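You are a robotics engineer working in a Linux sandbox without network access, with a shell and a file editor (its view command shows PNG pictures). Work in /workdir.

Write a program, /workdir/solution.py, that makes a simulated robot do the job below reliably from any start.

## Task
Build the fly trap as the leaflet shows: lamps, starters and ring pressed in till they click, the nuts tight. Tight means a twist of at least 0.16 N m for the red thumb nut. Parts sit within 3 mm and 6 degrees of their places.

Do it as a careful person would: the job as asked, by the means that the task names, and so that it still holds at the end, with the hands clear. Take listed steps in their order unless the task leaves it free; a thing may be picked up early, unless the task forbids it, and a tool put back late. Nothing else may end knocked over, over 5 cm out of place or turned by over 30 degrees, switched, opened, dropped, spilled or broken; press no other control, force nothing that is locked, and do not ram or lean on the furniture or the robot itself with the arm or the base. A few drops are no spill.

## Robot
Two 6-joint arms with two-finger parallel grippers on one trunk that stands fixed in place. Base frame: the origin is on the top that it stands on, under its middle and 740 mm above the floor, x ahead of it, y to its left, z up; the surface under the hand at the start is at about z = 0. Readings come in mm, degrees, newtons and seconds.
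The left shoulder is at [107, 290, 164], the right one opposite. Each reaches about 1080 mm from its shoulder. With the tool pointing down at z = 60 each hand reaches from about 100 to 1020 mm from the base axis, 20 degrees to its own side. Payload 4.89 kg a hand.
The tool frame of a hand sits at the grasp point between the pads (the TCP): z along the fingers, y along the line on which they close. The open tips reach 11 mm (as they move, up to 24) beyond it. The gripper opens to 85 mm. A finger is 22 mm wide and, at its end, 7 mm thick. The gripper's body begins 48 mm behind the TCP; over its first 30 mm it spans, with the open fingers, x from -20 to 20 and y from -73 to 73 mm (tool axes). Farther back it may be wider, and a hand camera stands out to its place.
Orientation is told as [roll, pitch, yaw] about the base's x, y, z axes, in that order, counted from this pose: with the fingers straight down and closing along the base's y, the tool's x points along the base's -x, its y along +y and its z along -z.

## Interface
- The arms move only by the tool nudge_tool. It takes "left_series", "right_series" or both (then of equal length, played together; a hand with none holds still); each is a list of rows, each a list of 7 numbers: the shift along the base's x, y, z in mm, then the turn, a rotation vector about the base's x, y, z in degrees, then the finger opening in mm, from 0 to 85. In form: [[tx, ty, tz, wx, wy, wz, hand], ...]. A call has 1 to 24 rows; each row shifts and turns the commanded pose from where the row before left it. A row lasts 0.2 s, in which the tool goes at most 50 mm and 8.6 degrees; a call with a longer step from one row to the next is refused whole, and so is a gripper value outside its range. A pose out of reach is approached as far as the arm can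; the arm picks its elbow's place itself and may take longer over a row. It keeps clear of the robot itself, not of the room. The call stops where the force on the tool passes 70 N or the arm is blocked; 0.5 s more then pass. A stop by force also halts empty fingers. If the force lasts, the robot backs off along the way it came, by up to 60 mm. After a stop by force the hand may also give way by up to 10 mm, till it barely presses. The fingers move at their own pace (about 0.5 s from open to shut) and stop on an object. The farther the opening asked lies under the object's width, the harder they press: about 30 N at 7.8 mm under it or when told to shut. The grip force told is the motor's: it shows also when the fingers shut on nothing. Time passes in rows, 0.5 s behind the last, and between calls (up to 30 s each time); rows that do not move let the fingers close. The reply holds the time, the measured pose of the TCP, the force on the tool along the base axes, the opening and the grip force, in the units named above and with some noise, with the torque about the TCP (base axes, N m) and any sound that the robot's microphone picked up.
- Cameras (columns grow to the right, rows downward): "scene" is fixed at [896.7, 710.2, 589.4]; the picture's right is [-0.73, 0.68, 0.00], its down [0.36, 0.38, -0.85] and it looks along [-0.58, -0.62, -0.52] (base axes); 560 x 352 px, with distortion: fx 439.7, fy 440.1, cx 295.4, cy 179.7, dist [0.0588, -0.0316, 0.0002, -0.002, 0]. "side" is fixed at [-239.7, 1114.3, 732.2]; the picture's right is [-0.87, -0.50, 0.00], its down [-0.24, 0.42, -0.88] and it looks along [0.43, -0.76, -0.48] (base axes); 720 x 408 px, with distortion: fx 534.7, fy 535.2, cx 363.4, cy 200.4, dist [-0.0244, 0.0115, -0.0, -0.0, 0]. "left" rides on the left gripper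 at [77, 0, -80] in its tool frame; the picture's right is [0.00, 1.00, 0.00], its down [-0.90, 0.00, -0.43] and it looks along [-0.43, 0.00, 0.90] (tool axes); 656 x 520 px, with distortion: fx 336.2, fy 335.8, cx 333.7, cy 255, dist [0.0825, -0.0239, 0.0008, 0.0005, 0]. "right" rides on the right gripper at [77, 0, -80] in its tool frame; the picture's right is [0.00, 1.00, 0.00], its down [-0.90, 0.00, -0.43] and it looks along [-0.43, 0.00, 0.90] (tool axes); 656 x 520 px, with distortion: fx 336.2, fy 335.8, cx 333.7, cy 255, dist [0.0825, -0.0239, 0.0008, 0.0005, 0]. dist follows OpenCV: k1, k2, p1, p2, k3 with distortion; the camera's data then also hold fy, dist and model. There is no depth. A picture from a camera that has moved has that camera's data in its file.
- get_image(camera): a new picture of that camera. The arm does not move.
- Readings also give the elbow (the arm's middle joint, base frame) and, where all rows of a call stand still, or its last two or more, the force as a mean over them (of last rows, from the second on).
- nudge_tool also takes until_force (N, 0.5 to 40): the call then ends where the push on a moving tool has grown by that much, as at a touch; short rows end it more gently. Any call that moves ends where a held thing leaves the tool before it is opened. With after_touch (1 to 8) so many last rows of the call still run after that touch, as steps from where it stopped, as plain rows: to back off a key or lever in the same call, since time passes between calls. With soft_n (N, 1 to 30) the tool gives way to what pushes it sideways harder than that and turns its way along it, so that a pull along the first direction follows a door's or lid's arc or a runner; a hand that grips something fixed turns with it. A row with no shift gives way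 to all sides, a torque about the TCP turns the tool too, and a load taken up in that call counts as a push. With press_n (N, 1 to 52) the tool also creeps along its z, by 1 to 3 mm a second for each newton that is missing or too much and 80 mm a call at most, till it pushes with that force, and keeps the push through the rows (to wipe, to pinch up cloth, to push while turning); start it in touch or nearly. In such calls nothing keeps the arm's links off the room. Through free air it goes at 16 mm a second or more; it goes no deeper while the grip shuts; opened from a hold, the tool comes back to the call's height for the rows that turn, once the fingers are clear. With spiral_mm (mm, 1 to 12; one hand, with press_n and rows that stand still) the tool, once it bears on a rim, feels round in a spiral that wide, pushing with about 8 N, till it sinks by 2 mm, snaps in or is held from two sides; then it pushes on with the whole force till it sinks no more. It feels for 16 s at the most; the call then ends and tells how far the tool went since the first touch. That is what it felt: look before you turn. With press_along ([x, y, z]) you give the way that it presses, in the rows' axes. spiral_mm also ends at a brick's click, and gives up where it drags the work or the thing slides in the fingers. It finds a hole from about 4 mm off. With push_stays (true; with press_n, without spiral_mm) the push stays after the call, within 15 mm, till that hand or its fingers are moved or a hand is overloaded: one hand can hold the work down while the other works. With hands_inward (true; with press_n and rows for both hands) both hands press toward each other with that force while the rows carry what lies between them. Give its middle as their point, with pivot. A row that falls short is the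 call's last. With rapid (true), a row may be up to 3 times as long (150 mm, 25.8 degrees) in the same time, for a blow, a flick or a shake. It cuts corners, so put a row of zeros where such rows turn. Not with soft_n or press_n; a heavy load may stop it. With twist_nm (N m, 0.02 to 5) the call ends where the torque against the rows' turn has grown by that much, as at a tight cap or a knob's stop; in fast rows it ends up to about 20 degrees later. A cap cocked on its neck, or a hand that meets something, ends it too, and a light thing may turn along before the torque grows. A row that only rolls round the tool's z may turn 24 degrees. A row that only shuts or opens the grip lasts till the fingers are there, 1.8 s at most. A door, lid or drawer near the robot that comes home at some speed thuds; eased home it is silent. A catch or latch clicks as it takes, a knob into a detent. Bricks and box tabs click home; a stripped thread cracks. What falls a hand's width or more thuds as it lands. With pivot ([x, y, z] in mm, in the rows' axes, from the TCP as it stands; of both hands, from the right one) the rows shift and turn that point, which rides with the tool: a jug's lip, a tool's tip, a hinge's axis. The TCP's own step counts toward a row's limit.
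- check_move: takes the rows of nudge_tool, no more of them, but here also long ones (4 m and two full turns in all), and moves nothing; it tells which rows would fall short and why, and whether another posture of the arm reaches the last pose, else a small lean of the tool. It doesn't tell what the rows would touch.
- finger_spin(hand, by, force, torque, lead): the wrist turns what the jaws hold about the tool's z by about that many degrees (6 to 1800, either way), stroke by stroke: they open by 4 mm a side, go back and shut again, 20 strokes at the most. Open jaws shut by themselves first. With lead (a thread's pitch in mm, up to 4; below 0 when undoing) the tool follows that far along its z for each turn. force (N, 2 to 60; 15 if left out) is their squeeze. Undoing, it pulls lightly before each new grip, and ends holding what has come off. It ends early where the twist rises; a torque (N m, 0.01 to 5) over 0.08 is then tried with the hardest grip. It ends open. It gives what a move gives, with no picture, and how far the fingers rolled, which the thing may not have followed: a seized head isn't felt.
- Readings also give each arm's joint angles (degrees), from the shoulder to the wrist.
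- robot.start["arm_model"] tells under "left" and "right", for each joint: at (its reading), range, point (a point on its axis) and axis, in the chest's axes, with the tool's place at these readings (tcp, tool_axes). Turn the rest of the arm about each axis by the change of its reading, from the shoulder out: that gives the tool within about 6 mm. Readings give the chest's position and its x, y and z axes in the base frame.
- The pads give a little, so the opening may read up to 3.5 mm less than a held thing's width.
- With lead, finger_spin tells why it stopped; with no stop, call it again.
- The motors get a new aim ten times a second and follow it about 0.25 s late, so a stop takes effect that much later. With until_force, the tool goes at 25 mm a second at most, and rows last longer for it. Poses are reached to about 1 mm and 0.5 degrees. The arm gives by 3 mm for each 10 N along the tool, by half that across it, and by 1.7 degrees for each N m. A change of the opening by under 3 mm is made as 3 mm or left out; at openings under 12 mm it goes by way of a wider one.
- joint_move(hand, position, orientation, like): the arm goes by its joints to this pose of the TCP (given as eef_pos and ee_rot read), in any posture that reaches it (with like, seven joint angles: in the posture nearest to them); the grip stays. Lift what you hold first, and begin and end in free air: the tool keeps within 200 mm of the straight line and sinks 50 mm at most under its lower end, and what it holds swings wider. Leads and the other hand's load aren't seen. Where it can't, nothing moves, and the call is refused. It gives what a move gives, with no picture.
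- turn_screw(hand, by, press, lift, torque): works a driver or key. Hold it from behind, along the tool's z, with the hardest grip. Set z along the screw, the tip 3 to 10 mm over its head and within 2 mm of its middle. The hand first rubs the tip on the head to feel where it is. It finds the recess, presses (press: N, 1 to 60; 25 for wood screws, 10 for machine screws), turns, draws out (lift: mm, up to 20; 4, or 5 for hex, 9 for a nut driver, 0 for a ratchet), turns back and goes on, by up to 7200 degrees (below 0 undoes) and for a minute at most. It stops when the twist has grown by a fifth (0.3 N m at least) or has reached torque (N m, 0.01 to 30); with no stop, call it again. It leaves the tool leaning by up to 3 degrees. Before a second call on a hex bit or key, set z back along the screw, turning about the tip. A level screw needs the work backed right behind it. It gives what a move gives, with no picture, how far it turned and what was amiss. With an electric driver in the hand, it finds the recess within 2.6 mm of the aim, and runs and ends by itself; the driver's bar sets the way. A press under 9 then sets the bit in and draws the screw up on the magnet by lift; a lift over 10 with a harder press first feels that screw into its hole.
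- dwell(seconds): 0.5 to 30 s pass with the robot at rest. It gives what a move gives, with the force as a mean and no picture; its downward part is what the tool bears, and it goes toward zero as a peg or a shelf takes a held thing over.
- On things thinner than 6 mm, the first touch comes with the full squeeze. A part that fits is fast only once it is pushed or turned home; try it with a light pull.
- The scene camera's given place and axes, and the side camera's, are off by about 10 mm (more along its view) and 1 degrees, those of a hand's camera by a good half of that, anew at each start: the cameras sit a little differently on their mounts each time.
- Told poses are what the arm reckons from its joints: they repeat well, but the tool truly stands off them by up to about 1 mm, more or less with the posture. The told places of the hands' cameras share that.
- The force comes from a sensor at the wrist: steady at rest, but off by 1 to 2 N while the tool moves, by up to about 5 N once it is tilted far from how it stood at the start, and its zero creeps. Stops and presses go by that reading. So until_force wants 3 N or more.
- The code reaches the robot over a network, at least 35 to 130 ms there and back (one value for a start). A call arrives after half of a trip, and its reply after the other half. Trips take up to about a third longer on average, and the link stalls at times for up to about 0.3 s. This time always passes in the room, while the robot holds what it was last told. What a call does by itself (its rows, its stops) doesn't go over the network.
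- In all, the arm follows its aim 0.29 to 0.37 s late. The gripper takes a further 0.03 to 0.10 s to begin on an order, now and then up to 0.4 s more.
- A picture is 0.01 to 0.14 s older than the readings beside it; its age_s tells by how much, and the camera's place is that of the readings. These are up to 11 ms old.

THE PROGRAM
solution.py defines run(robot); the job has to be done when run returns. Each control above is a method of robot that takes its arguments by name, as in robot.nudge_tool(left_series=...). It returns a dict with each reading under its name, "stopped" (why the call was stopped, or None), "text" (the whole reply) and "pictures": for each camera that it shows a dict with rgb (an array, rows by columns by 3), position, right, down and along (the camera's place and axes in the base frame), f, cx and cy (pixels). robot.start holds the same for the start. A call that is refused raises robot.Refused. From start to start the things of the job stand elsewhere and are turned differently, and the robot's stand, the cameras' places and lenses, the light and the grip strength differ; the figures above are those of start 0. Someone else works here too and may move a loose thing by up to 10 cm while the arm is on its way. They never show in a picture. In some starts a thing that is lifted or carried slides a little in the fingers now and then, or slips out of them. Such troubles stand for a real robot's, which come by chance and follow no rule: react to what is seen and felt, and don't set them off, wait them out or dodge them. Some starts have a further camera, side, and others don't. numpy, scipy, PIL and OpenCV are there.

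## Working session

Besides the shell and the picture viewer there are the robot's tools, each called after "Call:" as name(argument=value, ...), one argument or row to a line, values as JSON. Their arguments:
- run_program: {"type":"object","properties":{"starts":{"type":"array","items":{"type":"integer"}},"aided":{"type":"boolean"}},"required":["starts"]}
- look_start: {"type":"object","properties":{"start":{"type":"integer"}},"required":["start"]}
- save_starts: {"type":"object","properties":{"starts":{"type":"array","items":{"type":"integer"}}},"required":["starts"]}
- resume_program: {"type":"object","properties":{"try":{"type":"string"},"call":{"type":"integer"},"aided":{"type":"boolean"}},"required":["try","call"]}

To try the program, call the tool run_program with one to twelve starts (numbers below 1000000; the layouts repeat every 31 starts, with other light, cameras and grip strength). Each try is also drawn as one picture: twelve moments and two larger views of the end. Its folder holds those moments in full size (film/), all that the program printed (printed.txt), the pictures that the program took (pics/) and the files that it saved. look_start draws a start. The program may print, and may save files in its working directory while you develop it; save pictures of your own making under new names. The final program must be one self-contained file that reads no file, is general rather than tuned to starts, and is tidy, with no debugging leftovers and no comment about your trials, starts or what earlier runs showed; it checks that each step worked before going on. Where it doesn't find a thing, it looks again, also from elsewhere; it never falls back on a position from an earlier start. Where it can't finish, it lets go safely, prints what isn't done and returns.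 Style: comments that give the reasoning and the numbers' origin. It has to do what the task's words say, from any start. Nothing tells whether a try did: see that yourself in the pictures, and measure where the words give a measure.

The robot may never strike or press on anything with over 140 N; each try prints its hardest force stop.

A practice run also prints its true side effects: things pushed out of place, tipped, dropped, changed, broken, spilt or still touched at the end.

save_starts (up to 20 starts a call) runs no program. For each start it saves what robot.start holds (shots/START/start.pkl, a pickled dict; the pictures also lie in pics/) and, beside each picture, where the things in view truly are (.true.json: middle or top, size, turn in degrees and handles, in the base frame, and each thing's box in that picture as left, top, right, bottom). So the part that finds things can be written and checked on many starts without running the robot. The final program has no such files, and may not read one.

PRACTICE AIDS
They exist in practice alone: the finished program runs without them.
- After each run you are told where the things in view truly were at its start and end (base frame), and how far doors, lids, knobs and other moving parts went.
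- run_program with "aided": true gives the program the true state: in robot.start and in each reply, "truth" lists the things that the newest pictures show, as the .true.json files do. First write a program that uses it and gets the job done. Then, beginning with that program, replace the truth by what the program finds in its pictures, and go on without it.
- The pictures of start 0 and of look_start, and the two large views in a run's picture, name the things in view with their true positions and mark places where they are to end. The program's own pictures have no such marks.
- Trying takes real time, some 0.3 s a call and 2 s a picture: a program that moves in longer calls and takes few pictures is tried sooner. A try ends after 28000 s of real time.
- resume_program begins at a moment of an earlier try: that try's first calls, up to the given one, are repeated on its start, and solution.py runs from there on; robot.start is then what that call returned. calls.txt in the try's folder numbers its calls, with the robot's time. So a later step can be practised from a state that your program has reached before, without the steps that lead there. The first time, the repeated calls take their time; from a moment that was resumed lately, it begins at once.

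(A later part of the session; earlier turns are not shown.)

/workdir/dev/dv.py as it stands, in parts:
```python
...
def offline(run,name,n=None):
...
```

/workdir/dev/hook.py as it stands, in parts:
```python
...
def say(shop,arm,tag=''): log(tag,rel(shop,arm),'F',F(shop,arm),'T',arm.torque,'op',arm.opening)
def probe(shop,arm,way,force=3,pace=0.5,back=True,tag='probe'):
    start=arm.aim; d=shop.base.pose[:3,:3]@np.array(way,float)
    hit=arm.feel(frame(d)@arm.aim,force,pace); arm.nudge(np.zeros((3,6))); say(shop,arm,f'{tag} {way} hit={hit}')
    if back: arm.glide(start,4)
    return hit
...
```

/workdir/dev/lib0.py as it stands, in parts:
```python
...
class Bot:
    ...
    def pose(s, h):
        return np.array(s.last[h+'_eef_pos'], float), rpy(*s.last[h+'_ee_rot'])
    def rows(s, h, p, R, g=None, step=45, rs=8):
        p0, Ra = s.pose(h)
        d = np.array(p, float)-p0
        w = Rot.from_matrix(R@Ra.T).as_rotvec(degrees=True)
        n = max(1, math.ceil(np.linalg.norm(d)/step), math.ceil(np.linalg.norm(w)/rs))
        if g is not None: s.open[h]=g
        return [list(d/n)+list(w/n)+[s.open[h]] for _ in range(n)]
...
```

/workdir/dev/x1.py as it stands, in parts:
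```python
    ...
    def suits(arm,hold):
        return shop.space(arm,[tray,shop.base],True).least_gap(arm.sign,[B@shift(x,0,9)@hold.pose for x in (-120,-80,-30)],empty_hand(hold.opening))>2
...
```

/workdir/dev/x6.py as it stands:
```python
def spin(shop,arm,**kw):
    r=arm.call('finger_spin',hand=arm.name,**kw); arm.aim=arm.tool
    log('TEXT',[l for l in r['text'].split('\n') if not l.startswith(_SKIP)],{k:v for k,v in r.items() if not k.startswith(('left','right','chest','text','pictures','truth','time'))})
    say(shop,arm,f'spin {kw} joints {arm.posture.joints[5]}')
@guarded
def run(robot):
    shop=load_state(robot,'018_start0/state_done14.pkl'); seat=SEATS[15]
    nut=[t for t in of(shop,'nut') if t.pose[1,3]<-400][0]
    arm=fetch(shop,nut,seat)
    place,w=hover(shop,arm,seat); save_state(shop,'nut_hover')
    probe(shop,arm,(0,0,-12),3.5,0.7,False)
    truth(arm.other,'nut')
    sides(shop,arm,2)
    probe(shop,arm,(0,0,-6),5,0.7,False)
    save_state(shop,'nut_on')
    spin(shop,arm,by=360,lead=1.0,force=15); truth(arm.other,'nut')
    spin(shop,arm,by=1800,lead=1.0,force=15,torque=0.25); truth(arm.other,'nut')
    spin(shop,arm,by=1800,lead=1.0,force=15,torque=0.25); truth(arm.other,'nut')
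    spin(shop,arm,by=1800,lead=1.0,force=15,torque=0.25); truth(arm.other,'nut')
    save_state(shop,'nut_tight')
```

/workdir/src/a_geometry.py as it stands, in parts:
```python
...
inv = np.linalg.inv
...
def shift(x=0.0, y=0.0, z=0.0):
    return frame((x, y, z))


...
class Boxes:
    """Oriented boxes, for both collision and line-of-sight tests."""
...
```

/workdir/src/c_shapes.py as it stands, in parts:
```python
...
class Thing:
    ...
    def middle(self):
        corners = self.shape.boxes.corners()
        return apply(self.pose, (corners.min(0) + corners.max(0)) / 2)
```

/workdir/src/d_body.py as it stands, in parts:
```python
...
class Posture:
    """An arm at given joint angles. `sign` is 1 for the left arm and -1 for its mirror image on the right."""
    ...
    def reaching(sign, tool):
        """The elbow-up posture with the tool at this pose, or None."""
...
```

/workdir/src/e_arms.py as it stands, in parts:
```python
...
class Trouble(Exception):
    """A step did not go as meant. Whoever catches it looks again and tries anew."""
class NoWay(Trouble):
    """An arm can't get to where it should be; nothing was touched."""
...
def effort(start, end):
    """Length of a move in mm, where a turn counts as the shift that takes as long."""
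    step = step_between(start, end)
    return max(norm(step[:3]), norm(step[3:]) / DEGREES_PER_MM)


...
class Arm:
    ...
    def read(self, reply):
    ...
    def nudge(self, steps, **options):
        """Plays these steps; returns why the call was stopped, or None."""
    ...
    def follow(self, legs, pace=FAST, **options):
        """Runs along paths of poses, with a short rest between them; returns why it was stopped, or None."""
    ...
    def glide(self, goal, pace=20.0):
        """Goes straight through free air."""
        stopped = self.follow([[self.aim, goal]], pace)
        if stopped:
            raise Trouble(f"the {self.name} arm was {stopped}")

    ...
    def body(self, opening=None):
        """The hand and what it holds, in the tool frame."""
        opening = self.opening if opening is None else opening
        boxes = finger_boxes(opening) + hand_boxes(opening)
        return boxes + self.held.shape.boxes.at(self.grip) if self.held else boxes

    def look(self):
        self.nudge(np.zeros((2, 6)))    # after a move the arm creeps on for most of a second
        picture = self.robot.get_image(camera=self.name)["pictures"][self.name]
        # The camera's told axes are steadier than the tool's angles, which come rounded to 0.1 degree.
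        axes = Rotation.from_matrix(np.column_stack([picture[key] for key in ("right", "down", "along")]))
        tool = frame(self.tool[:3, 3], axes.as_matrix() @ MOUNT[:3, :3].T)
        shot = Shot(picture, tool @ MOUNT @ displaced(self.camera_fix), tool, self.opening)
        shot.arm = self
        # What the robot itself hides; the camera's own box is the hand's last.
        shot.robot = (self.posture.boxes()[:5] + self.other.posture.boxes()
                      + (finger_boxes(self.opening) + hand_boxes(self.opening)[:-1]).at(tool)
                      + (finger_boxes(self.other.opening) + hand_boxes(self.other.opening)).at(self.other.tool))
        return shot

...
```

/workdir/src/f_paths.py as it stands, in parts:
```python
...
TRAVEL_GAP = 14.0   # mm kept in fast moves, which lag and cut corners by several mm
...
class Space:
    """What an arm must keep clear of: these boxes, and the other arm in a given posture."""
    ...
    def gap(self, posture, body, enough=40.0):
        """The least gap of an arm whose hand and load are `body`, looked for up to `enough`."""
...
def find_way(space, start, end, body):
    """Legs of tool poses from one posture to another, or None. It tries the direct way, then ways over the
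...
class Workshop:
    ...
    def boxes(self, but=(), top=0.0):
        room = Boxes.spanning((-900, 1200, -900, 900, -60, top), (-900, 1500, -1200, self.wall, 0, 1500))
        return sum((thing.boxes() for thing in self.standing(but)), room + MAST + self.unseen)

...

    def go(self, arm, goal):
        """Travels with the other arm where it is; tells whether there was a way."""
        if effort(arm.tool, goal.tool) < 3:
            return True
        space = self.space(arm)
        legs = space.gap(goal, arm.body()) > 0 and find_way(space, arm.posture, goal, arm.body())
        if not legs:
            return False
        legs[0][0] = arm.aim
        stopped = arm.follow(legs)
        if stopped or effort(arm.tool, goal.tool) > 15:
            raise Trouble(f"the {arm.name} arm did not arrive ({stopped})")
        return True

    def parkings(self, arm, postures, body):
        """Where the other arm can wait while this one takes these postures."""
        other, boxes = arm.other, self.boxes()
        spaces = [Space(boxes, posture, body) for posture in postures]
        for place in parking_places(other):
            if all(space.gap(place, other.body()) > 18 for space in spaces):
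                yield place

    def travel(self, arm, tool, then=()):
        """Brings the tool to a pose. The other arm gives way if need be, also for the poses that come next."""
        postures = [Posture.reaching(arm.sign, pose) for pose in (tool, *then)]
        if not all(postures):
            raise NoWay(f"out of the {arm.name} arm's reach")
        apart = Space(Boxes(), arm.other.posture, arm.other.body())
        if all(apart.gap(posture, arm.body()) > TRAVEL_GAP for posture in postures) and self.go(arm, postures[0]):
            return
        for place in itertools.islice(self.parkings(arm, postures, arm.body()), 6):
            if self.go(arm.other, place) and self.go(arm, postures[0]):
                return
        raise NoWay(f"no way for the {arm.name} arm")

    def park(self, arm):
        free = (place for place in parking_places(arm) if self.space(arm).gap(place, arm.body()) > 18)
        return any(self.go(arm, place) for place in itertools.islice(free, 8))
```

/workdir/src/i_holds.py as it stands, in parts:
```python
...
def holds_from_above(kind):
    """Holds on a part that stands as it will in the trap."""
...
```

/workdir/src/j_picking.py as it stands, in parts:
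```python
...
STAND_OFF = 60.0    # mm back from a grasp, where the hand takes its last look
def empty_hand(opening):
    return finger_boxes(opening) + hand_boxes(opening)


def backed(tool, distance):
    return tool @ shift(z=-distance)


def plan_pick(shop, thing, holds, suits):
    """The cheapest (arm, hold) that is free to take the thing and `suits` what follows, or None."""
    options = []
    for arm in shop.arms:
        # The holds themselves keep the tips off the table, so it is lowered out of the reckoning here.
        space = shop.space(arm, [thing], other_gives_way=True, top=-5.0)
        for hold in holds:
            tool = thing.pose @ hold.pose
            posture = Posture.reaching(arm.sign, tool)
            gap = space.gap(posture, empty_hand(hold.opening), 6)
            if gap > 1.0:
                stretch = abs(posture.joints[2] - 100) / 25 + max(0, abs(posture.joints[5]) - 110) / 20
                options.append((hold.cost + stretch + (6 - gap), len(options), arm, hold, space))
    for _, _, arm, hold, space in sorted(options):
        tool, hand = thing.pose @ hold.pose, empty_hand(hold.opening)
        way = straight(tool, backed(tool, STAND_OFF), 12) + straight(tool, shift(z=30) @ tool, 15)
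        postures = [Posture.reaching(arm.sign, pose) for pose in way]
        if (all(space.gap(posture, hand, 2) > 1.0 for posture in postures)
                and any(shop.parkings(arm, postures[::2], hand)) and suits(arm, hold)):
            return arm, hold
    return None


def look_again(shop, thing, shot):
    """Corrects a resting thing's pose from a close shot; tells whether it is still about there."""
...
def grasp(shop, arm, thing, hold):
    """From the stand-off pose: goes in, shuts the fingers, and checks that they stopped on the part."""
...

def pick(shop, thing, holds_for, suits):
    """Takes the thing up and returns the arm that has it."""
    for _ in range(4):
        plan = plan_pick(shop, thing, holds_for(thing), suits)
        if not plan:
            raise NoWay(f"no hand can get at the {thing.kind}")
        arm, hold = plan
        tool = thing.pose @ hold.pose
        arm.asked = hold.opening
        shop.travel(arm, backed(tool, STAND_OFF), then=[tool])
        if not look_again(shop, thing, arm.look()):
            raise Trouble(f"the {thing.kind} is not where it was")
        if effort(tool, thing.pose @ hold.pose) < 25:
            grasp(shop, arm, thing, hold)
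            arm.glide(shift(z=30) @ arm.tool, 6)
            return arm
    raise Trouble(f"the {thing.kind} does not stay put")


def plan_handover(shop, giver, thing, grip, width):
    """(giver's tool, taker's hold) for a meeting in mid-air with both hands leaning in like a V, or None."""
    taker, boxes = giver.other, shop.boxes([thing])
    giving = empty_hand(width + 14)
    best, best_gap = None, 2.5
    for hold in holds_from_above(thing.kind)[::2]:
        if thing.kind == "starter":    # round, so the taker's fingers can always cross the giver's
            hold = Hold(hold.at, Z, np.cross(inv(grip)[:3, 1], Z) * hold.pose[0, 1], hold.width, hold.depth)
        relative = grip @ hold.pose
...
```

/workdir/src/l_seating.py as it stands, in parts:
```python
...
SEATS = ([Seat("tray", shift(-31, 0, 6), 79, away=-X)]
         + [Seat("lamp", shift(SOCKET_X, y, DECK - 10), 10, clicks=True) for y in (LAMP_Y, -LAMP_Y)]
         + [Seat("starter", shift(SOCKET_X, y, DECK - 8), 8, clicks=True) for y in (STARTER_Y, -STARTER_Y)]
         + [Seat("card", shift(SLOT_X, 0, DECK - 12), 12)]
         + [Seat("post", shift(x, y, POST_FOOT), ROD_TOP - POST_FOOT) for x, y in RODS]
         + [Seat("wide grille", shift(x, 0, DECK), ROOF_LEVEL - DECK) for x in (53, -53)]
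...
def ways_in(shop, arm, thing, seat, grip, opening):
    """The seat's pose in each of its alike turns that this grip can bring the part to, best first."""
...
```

```bash
cd /workdir && cat > tmp/d1.py <<'EOF'
import sys; sys.path.insert(0,'dev')
exec(open('dev/dv.py').read())
import time
shop=offline('018_start0','done14')
print('wall',shop.wall)
for t in shop.things:
    if t.on_base is None: print(t.kind,t.middle())
for a in shop.arms: print(a.name,a.posture.joints,a.tool[:3,3])
nut=[t for t in shop.things if t.kind=='nut' and t.pose[1,3]<-400][0]
for arm in shop.arms:
    space = shop.space(arm, [nut], other_gives_way=True, top=-5.0)
    res=[]
    for hold in holds_from_above('nut'):
        tool=nut.pose@hold.pose; p=Posture.reaching(arm.sign,tool); g=space.gap(p,empty_hand(hold.opening),6)
        res.append((g,hold.cost,p and p.joints))
    res.sort(key=lambda r:(-min(r[0],6),r[1]))
    print(arm.name)
    for r in res[:6]: print('  ',r)
EOF
python tmp/d1.py
```

```text
wall -632.0
base [375.48   0.28  84.61]
easel [ 646.44 -272.49  130.13]
panel board [466.04 280.58  11.17]
post board [335.42 253.67   8.64]
nut [ 246.35 -311.16    7.48]
nut [ 130.81 -311.68    7.47]
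nut [ 229.2  -443.18    7.5 ]
nut [ 186.1  -244.24    7.49]
block [146.99 276.49  10.  ]
ring [100.27 231.05   7.4 ]
left [ 64.8  -6.5 121.8 134.9 125.4  58.7] [264.    0.3 266. ]
right [ 38.6   4.9 101.7 106.   90.4 -51.3] [375.7   0.8 232.1]
left
   (6, 0.0, array([ 70.15,  64.89,  36.33, 101.22,  90.  , -22.77]))
   (6, 0.0, array([ 70.15,  64.89,  36.33, 101.22,  90.  , 157.23]))
   (6, 0.0, array([ 70.15,  64.89,  36.33, 101.22,  90.  ,   7.23]))
   (6, 0.0, array([  70.15,   64.89,   36.33,  101.22,   90.  , -142.77]))
   (6, 0.0, array([  70.15,   64.89,   36.33,  101.22,   90.  , -112.77]))
   (6, 0.0, array([ 70.15,  64.89,  36.33, 101.22,  90.  ,  97.23]))
right
   (6, 2.0833333333333335, array([-46.76, -16.52, 152.88, 112.  ,  95.8 , -12.59]))
   (6, 2.0833333333333335, array([-46.76, -16.52, 152.88, 112.  ,  95.8 , 167.41]))
   (6, 2.0833333333333335, array([-34.27, -14.55, 152.66, 116.41, 102.7 , -28.91]))
   (6, 2.0833333333333335, array([-34.27, -14.55, 152.66, 116.41, 102.7 , 151.09]))
   (6, 2.0833333333333335, array([-23.96, -15.93, 155.41, 123.14, 109.18, -48.26]))
   (6, 2.0833333333333335, array([-23.96, -15.93, 155.41, 123.14, 109.18, 131.74]))
```

```bash
cd /workdir && cat >> tmp/d1.py <<'EOF'
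arm,hold=plan_pick(shop,nut,holds_from_above('nut'),lambda a,h:True)
tool=nut.pose@hold.pose; arm.asked=hold.opening
postures=[Posture.reaching(arm.sign,p) for p in (backed(tool,60),tool)]
print(arm.name,postures[0].joints)
for place in shop.parkings(arm,postures,arm.body()):
    t=time.time()
    legs=find_way(shop.space(arm.other),arm.other.posture,place,arm.other.body())
    sp=Space(shop.boxes(),place,arm.other.body())
    legs2=find_way(sp,arm.posture,postures[0],arm.body())
    print(place.joints,place.tool[:3,3],bool(legs),bool(legs2),sp.gap(postures[0],arm.body()),sp.gap(arm.posture,arm.body()),round(time.time()-t,1))
EOF
python tmp/d1.py | tail -n +27
```

```text
   (6, 2.0833333333333335, array([-23.96, -15.93, 155.41, 123.14, 109.18, 131.74]))
left [ 70.15  62.93  31.36  94.29  90.   -22.77]
```

```bash
cd /workdir && python - <<'EOF'
import re
p='src/f_paths.py'; s=open(p).read()
old=s[s.index("    def go(self, arm, goal):"):s.index("    def parkings(self")]
new='''    def way(self, arm, goal, other_posture):
        """Legs to a posture while the other arm stands like that, or None."""
        space, body = Space(self.boxes(), other_posture, arm.other.body()), arm.travelling_body()
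        return space.gap(goal, body) > 0 and find_way(space, arm.posture, goal, body) or None

    def go(self, arm, goal):
        """Travels with the other arm where it is; tells whether there was a way."""
        if effort(arm.tool, goal.tool) < 3:
            return True
        legs = self.way(arm, goal, arm.other.posture)
        if not legs:
            return False
        legs[0][0] = arm.aim
        stopped = arm.follow(legs)
        if stopped or effort(arm.tool, goal.tool) > 15:
            raise Trouble(f"the {arm.name} arm did not arrive ({stopped})")
        return True

'''
s=s.replace(old,new)
old=s[s.index("        apart = Space(Boxes(), arm.other.posture"):s.index("    def park(self, arm):")]
new='''        apart, body = Space(Boxes(), arm.other.posture, arm.other.body()), arm.travelling_body()
        if all(apart.gap(posture, body) > TRAVEL_GAP for posture in postures) and self.go(arm, postures[0]):
            return
        for parked in (False, True):    # the arm may itself bar the other's way out
            if parked and not self.park(arm):
                break
            for place in itertools.islice(self.parkings(arm, postures, body), 6):
                if self.way(arm, postures[0], place) and self.go(arm.other, place) and self.go(arm, postures[0]):
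                    return
        raise NoWay(f"no way for the {arm.name} arm")

'''
s=s.replace(old,new)
open(p,'w').write(s)

p='src/e_arms.py'; s=open(p).read()
s=s.replace('''    def look(self):''','''    def travelling_body(self):
        """Empty fingers go to the opening asked within a move's first rows."""
        return self.body(None if self.held else self.asked)

    def look(self):''')
open(p,'w').write(s)

p='src/j_picking.py'; s=open(p).read()
s=s.replace('''def plan_pick(shop, thing, holds, suits):
    """The cheapest (arm, hold) that is free to take the thing and `suits` what follows, or None."""''','''def plan_pick(shop, thing, holds, suits):
    """Each (arm, hold) that is free to take the thing and `suits` what follows, the cheapest first."""''')
s=s.replace('''suits(arm, hold)):
            return arm, hold
    return None
''','''suits(arm, hold)):
            yield arm, hold
''')
old=s[s.index("def pick(shop"):s.index("def plan_handover")]
new='''def approach(shop, thing, holds, suits):
    """Brings a hand to the stand-off pose of a hold; returns that arm and hold."""
    for arm, hold in itertools.islice(plan_pick(shop, thing, holds, suits), 8):
        tool = thing.pose @ hold.pose
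        arm.asked = hold.opening
        try:
            shop.travel(arm, backed(tool, STAND_OFF), then=[tool])
            return arm, hold
        except NoWay:
            continue
    raise NoWay(f"no hand can get at the {thing.kind}")


def pick(shop, thing, holds_for, suits):
    """Takes the thing up and returns the arm that has it."""
    for _ in range(4):
        arm, hold = approach(shop, thing, holds_for(thing), suits)
        tool = thing.pose @ hold.pose
        if not look_again(shop, thing, arm.look()):
            raise Trouble(f"the {thing.kind} is not where it was")
        if effort(tool, thing.pose @ hold.pose) < 25:
            grasp(shop, arm, thing, hold)
            arm.glide(shift(z=30) @ arm.tool, 6)
            return arm
    raise Trouble(f"the {thing.kind} does not stay put")


'''
s=s.replace(old,new)
open(p,'w').write(s)
EOF
cat >> dev/hook.py <<'EOF'
def sides(shop,arm,d=3):
    for w in ((d,0,0),(-d,0,0),(0,d,0),(0,-d,0)): probe(shop,arm,w,3,0.4)
def curve(shop,arm,n,step=1.0,limit=40):
    for k in range(n):
        arm.sounds=''; arm.nudge([np.r_[0,0,-step,0,0,0]]+[np.zeros(6)]*2); say(shop,arm,'curve')
        if arm.force[2]>limit: break
EOF
cat > tmp/d1.py <<'EOF'
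exec(open('dev/dv.py').read())
import time
shop=offline('018_start0','done14')
nut=[t for t in shop.things if t.kind=='nut' and t.pose[1,3]<-400][0]
t=time.time()
arm,hold=approach(shop,nut,holds_from_above('nut'),lambda a,h:ways_in(shop,a,nut,SEATS[15],inv(h.pose),h.opening))
print(arm.name,arm.posture.joints,arm.other.posture.joints,time.time()-t)
EOF
python tmp/d1.py && python dev/build.py dev/x6.py
```

```text
left [ 70.15  62.93  31.36  94.29  90.   -22.77] [-10.  -20.   95.   75.   90.  -51.3] 0.6671888828277588
built 1937 lines
```

Call:
resume_program(
  try="018_start0",
  call=700,
  aided=true,
)

```text
start 0: the program ran to its end; ended at 1237 s after 46 calls; force stops 0; side effects: ft base is still touched; picture: runs/020_start0/film.png
truly, at the start (base frame, mm): wide grille middle [483.0, 280.0, 59.0], turned -90.0 degrees; narrow grille middle [411.0, 341.0, 59.0], turned -90.0 degrees; wide grille middle [519.0, 280.0, 59.0], turned -90.0 degrees; narrow grille middle [411.0, 219.0, 59.0], turned -90.0 degrees; yellow trap card middle [447.0, 280.0, 59.0], turned -90.0 degrees; grooved post middle [347.0, 362.0, 72.0], turned -96.0 degrees; grooved post middle [343.0, 327.0, 72.0], turned -96.0 degrees; grooved post middle [340.0, 291.0, 72.0], turned -96.0 degrees; grooved post middle [336.0, 255.0, 72.0], turned -96.0 degrees; fly trap roof middle [438.0, -331.0, 12.0], turned -97.0 degrees; orange catch tray middle [183.0, -118.0, 10.0], turned -110.0 degrees; blue lamp middle [382.0, 473.0, 8.0], turned 118.0 degrees; lamp starter middle [241.0, 363.0, 11.0], turned -93.0 degrees; blue lamp middle [607.0, 285.0, 8.0], turned -172.0 degrees; lamp starter middle [535.0, 24.0, 11.0], turned 163.0 degrees; red thumb nut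 middle [229.0, -443.0, 8.0], turned -57.0 degrees
truly, at the end (base frame, mm): wide grille middle [429.0, -1.0, 98.0], turned -90.0 degrees; narrow grille middle [375.0, 92.0, 98.0], turned 0.0 degrees; wide grille middle [323.0, -1.0, 98.0], turned -90.0 degrees; narrow grille middle [375.0, -92.0, 98.0], turned -180.0 degrees; yellow trap card middle [404.0, -1.0, 86.0], turned -90.0 degrees; grooved post middle [322.0, -93.0, 97.0], turned 90.0 degrees; grooved post middle [323.0, 93.0, 97.0], turned -90.0 degrees; grooved post middle [428.0, -93.0, 97.0], turned 179.0 degrees; grooved post middle [429.0, 92.0, 97.0], turned 180.0 degrees; fly trap roof middle [376.0, 0.0, 165.0], turned 90.0 degrees; orange catch tray middle [331.0, 0.0, 16.0], turned -90.0 degrees; blue lamp middle [367.0, 27.0, 86.0], turned -90.0 degrees; lamp starter middle [368.0, 66.0, 55.0], turned -178.0 degrees; blue lamp middle [367.0, -27.0, 86.0], turned -90.0 degrees; lamp starter middle [367.0, -66.0, 55.0], turned -180.0 degrees; red thumb nut middle [572.0, 138.0, 8.0], turned 43.0 degrees
```

```bash
cd /workdir && cut -c1-420 runs/020_start0/log.txt
```

```text
[704 1147s c1]     fit_resting < look_again [704] [0.8] 81 [-0.07 -0.86  0.01 -0.    0.    1.02] +- [0.14 0.27 0.39 0.15 0.15 7.05]
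[708 1154s c1]   picked left 24.0 cost 0.0 F [-0.2  0.3  0. ]
[715 1167s c2]     fit_trap < sight [713] [0.93 0.89 0.   0.   0.   0.  ] 218 [-0.28 -0.17 -0.29  0.01 -0.02  0.04] +- [0.17 0.06 0.2  0.05 0.14 0.08]
[715 1167s c2]     fit_trap < sight [715] [0.49 0.79 0.   0.   1.   0.  ] 404 [ 1.79  1.38  0.84  0.07 -0.15  0.14] +- [0.19 0.24 0.17 0.09 0.07 0.11]
[715 1167s c2]     fit_held < line_up [713, 715] [0.55 0.11] 86 [-0.82  0.03  0.85  0.   -0.21  0.  ] +- [0.78 0.14 0.86 0.05 1.13 0.15]
[720 1171s c3]     fit_trap < sight [718] [0.93 0.97 0.   0.   0.   0.  ] 186 [ 0.11  0.19  0.22 -0.01  0.03  0.02] +- [0.22 0.06 0.18 0.04 0.13 0.08]
[720 1171s c3]     fit_trap < sight [720] [0.44 0.95 0.   0.   0.75 0.  ] 374 [ 0.43 -0.12  1.54  0.11 -0.04  0.21] +- [0.18 0.26 0.17 0.09 0.08 0.09]
[720 1171s c3]     fit_held < line_up [718, 720] [0.67 0.  ] 78 [-1.68  0.04  1.6   0.    0.23 -0.  ] +- [0.57 0.13 0.69 0.05 1.22 0.15]
[721 1173s c3]   hover left watched True [ 53.28  93.47 174.35  -0.07   0.17  60.01]
[721 1173s c3] STATE nut_hover 721
[723 1178s c3] probe (0, 0, -12) hit=True [ 53.2   92.72 166.96  -0.25   0.07  60.01] F [ 1.24 -1.15  1.54] T [-0.19 -0.02 -0.02] op 24.0
[724 1178s c3]    TRUE ['red thumb nut', [426.0, 95.0, 176.0], [24.0, 24.0, 15.0], 6.0, 1, [169.0, 184.0]]
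[726 1181s c3] probe (2, 0, 0) hit=False [ 54.91  93.07 166.35  -0.07   0.17  60.01] F [-0.43 -0.09  0.64] T [-0.06 -0.07 -0.01] op 24.0
[729 1186s c3] probe (-2, 0, 0) hit=True [ 52.56  92.34 167.26  -0.29  -0.08  60.01] F [ 0.91 -0.4   1.53] T [ 0.03 -0.06  0.01] op 24.0
[732 1190s c3] probe (0, 2, 0) hit=True [ 53.97  92.7  166.05   0.03   0.22  60.01] F [ 0.91 -1.76  1.96] T [-0.05 -0.12  0.  ] op 24.0
[735 1194s c3] probe (0, -2, 0) hit=False [ 53.16  91.26 166.24   0.17   0.18  60.01] F [ 0.19 -0.14  0.85] T [ 0.   -0.09 -0.01] op 24.0
[738 1198s c3] probe (0, 0, -6) hit=True [ 53.76  92.35 165.55  -0.16   0.12  60.01] F [ 2.27 -2.4   1.75] T [-0.01 -0.07 -0.01] op 24.0
[738 1198s c3] STATE nut_on 738
[739 1230s c3]   > left finger_spin ['heard: thud', 'fingers rolled: 330.0', 'strokes: 3', 'stopped: the grip shut on nothing']
[739 1230s c3] TEXT ['heard: thud', 'fingers rolled: 330.0', 'strokes: 3', 'stopped: the grip shut on nothing'] {'stopped': 'the grip shut on nothing', 'heard': 'thud', 'fingers rolled': 330.0, 'strokes': 3}
[739 1230s c3] spin {'by': 360, 'lead': 1.0, 'force': 15} joints 26.0 [ 55.92  92.58 166.37   0.24  -0.57  90.02] F [-0.58 -0.14  1.48] T [ 0.02 -0.02 -0.01] op 0.0
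[740 1230s c3]    TRUE ['red thumb nut', [572.0, 138.0, 8.0], [24.0, 24.0, 15.0], 43.0, 180, [0.0, 15.0]]
[741 1232s c3]   > left finger_spin ['fingers rolled: 0.0', 'strokes: 0', 'stopped: the jaws are shut, and hold nothing']
[741 1232s c3] TEXT ['fingers rolled: 0.0', 'strokes: 0', 'stopped: the jaws are shut, and hold nothing'] {'stopped': 'the jaws are shut, and hold nothing', 'fingers rolled': 0.0, 'strokes': 0}
[741 1232s c3] spin {'by': 1800, 'lead': 1.0, 'force': 15, 'torque': 0.25} joints 26.0 [ 55.92  92.58 166.37   0.24  -0.57  90.02] F [-0.26 -0.21  0.4 ] T [ 0.05 -0.07 -0.02] op 0.0
[742 1232s c3]    TRUE ['red thumb nut', [572.0, 138.0, 8.0], [24.0, 24.0, 15.0], 43.0, 180, [0.0, 15.0]]
[743 1234s c3]   > left finger_spin ['fingers rolled: 0.0', 'strokes: 0', 'stopped: the jaws are shut, and hold nothing']
[743 1234s c3] TEXT ['fingers rolled: 0.0', 'strokes: 0', 'stopped: the jaws are shut, and hold nothing'] {'stopped': 'the jaws are shut, and hold nothing', 'fingers rolled': 0.0, 'strokes': 0}
[743 1234s c3] spin {'by': 1800, 'lead': 1.0, 'force': 15, 'torque': 0.25} joints 26.0 [ 55.92  92.58 166.37   0.24  -0.57  90.02] F [-0.27 -0.2   0.39] T [ 0.07 -0.03 -0.01] op 0.0
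[744 1234s c3]    TRUE ['red thumb nut', [572.0, 138.0, 8.0], [24.0, 24.0, 15.0], 43.0, 180, [0.0, 15.0]]
[745 1237s c3]   > left finger_spin ['fingers rolled: 0.0', 'strokes: 0', 'stopped: the jaws are shut, and hold nothing']
[745 1237s c3] TEXT ['fingers rolled: 0.0', 'strokes: 0', 'stopped: the jaws are shut, and hold nothing'] {'stopped': 'the jaws are shut, and hold nothing', 'fingers rolled': 0.0, 'strokes': 0}
[745 1237s c3] spin {'by': 1800, 'lead': 1.0, 'force': 15, 'torque': 0.25} joints 26.0 [ 55.92  92.58 166.37   0.24  -0.57  90.02] F [-0.27 -0.18  0.35] T [ 0.06 -0.02 -0.02] op 0.0
[746 1237s c3]    TRUE ['red thumb nut', [572.0, 138.0, 8.0], [24.0, 24.0, 15.0], 43.0, 180, [0.0, 15.0]]
[746 1237s c3] STATE nut_tight 746
```

View /workdir/runs/020_start0/film.png

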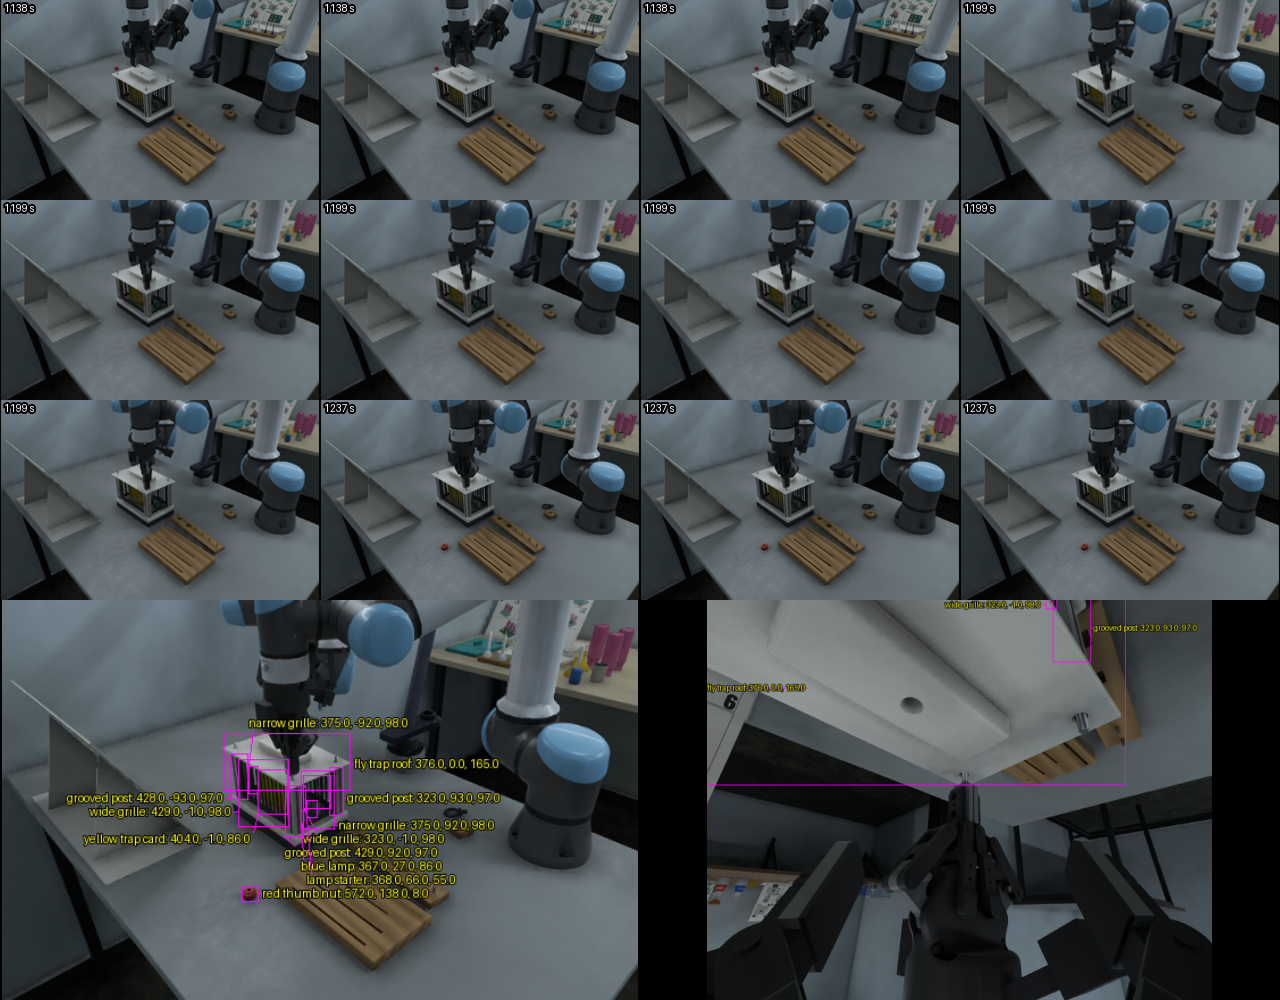

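```bash
cd /workdir && ls runs/020_start0/*.jpg && python - <<'EOF'
import cv2,numpy as np
r='runs/020_start0/'
a=cv2.imread(r+'f0715_fit_held_713.jpg'); b=np.hstack([cv2.imread(r+'f0715_fit_trap_713.jpg'),cv2.imread(r+'f0715_fit_trap_715.jpg')])
cv2.imwrite('tmp/a.jpg',cv2.resize(np.vstack([a,b]),None,fx=0.85,fy=0.85,interpolation=cv2.INTER_AREA))
EOF
```

```text
runs/020_start0/f0704_fit_resting_704.jpg
runs/020_start0/f0715_fit_held_713.jpg
runs/020_start0/f0715_fit_trap_713.jpg
runs/020_start0/f0715_fit_trap_715.jpg
runs/020_start0/f0720_fit_held_718.jpg
runs/020_start0/f0720_fit_trap_718.jpg
runs/020_start0/f0720_fit_trap_720.jpg
```

View /workdir/tmp/a.jpg

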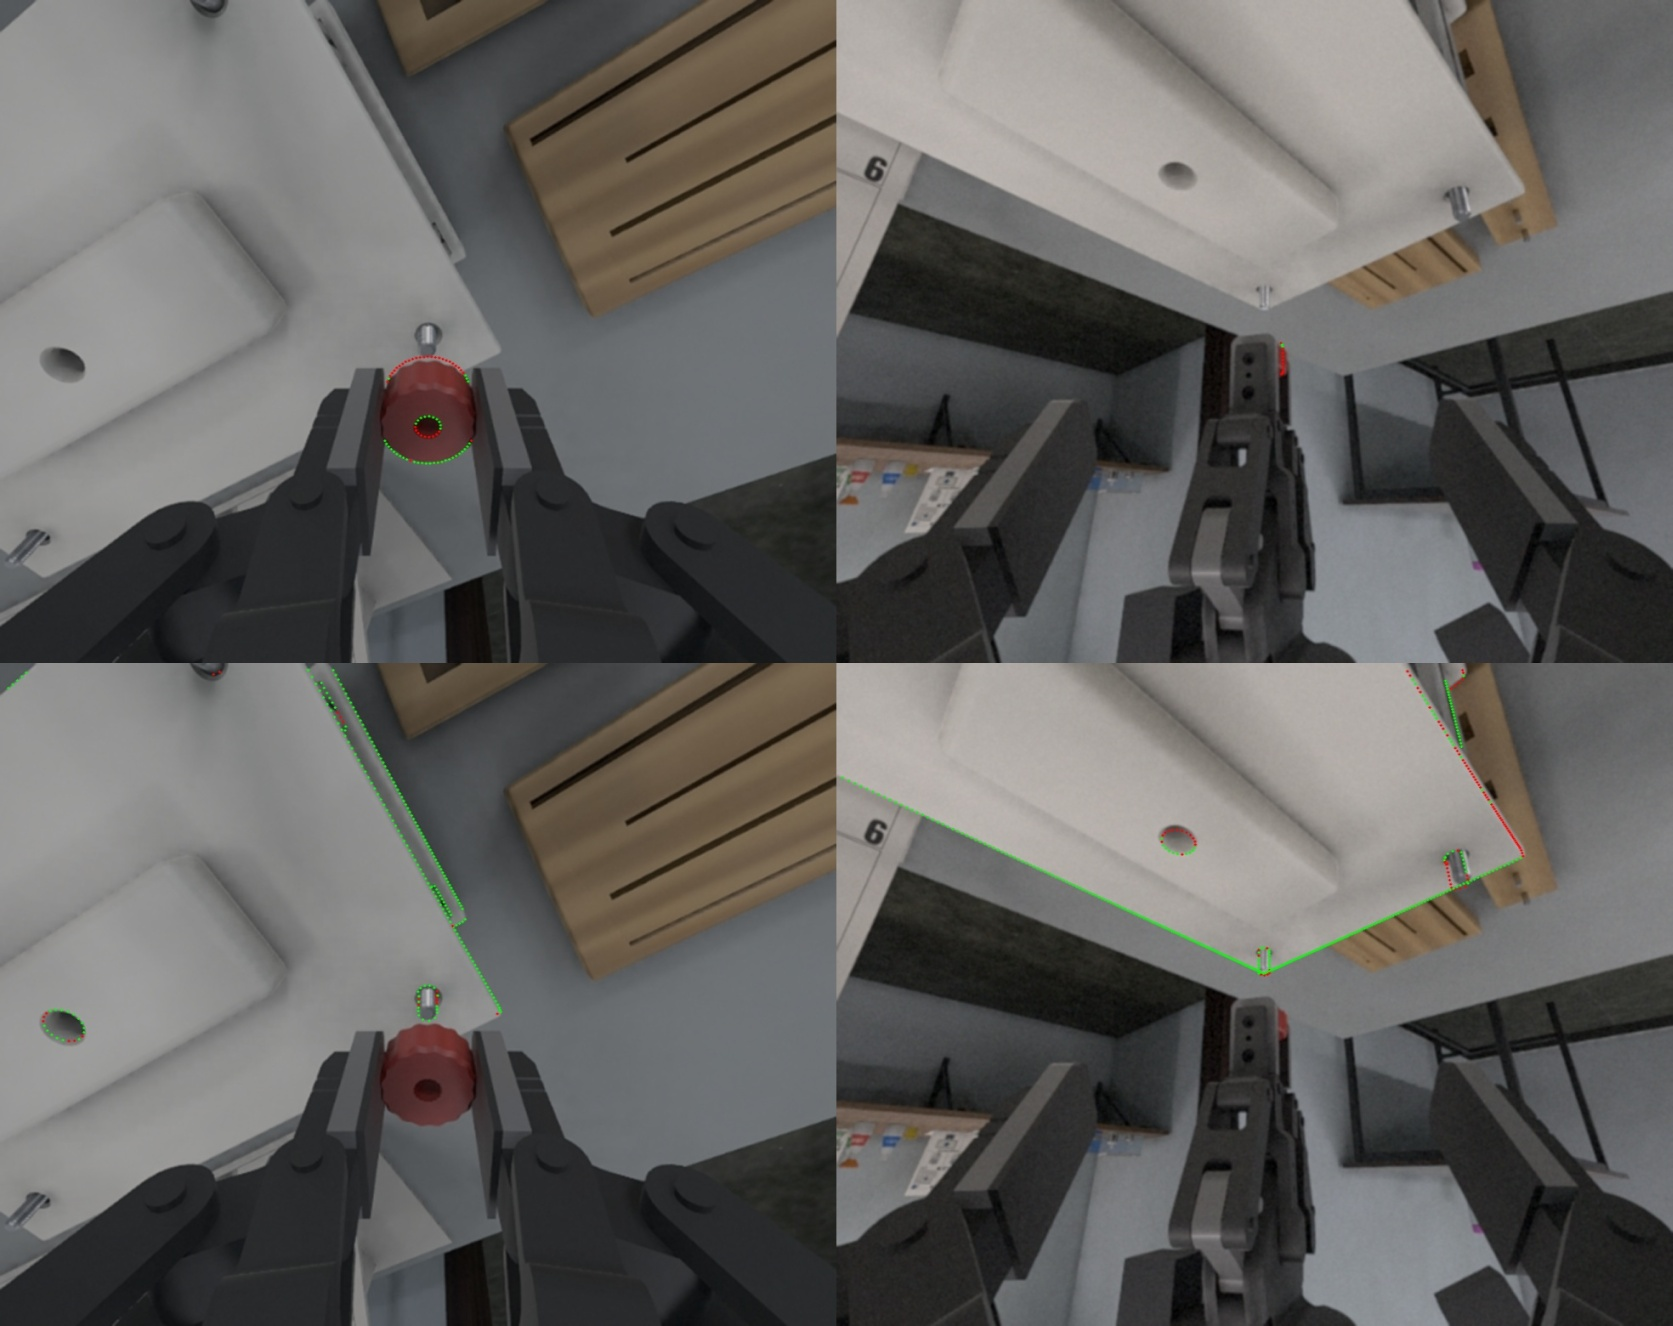

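```bash
cd /workdir && ls runs/004_start0/*.pkl | head -50; python - <<'EOF'
import cv2,numpy as np
r='runs/020_start0/'
def crop(f,x,y,w=45,k=6,g=0.6):
    a=cv2.imread(f)[max(0,y-w):y+w,max(0,x-w):x+w]
    a=np.clip((a/255.)**g*255,0,255).astype(np.uint8)
    return cv2.resize(a,(2*w*k,2*w*k),interpolation=cv2.INTER_CUBIC)
a=cv2.imread(r+'c0704_left.png').astype(int); m=(a[...,2]-a[...,1]>35); ys,xs=np.nonzero(m); print(xs.mean(),ys.mean())
cv2.imwrite('tmp/a.jpg',np.hstack([crop(r+'c0713_left.png',335,322,50,5),crop(r+'c0704_left.png',int(np.median(xs)),int(np.median(ys)),50,5),crop(r+'c0724_right.png',335,262,50,5)]))
EOF
```

```text
runs/004_start0/base_front.pkl
runs/004_start0/base_obl.pkl
runs/004_start0/base_obl2.pkl
runs/004_start0/base_top.pkl
runs/004_start0/base_top2.pkl
runs/004_start0/lamp.pkl
runs/004_start0/lamp2.pkl
runs/004_start0/nut.pkl
runs/004_start0/nuts.pkl
runs/004_start0/posts.pkl
runs/004_start0/posts2.pkl
runs/004_start0/rack.pkl
runs/004_start0/rack2.pkl
runs/004_start0/rack3.pkl
runs/004_start0/ring.pkl
runs/004_start0/ring2.pkl
runs/004_start0/roof.pkl
runs/004_start0/roof2.pkl
runs/004_start0/starter.pkl
runs/004_start0/starter2.pkl
runs/004_start0/tray.pkl
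runs/004_start0/tray2.pkl
334.76991676575506 251.24554102259216
```

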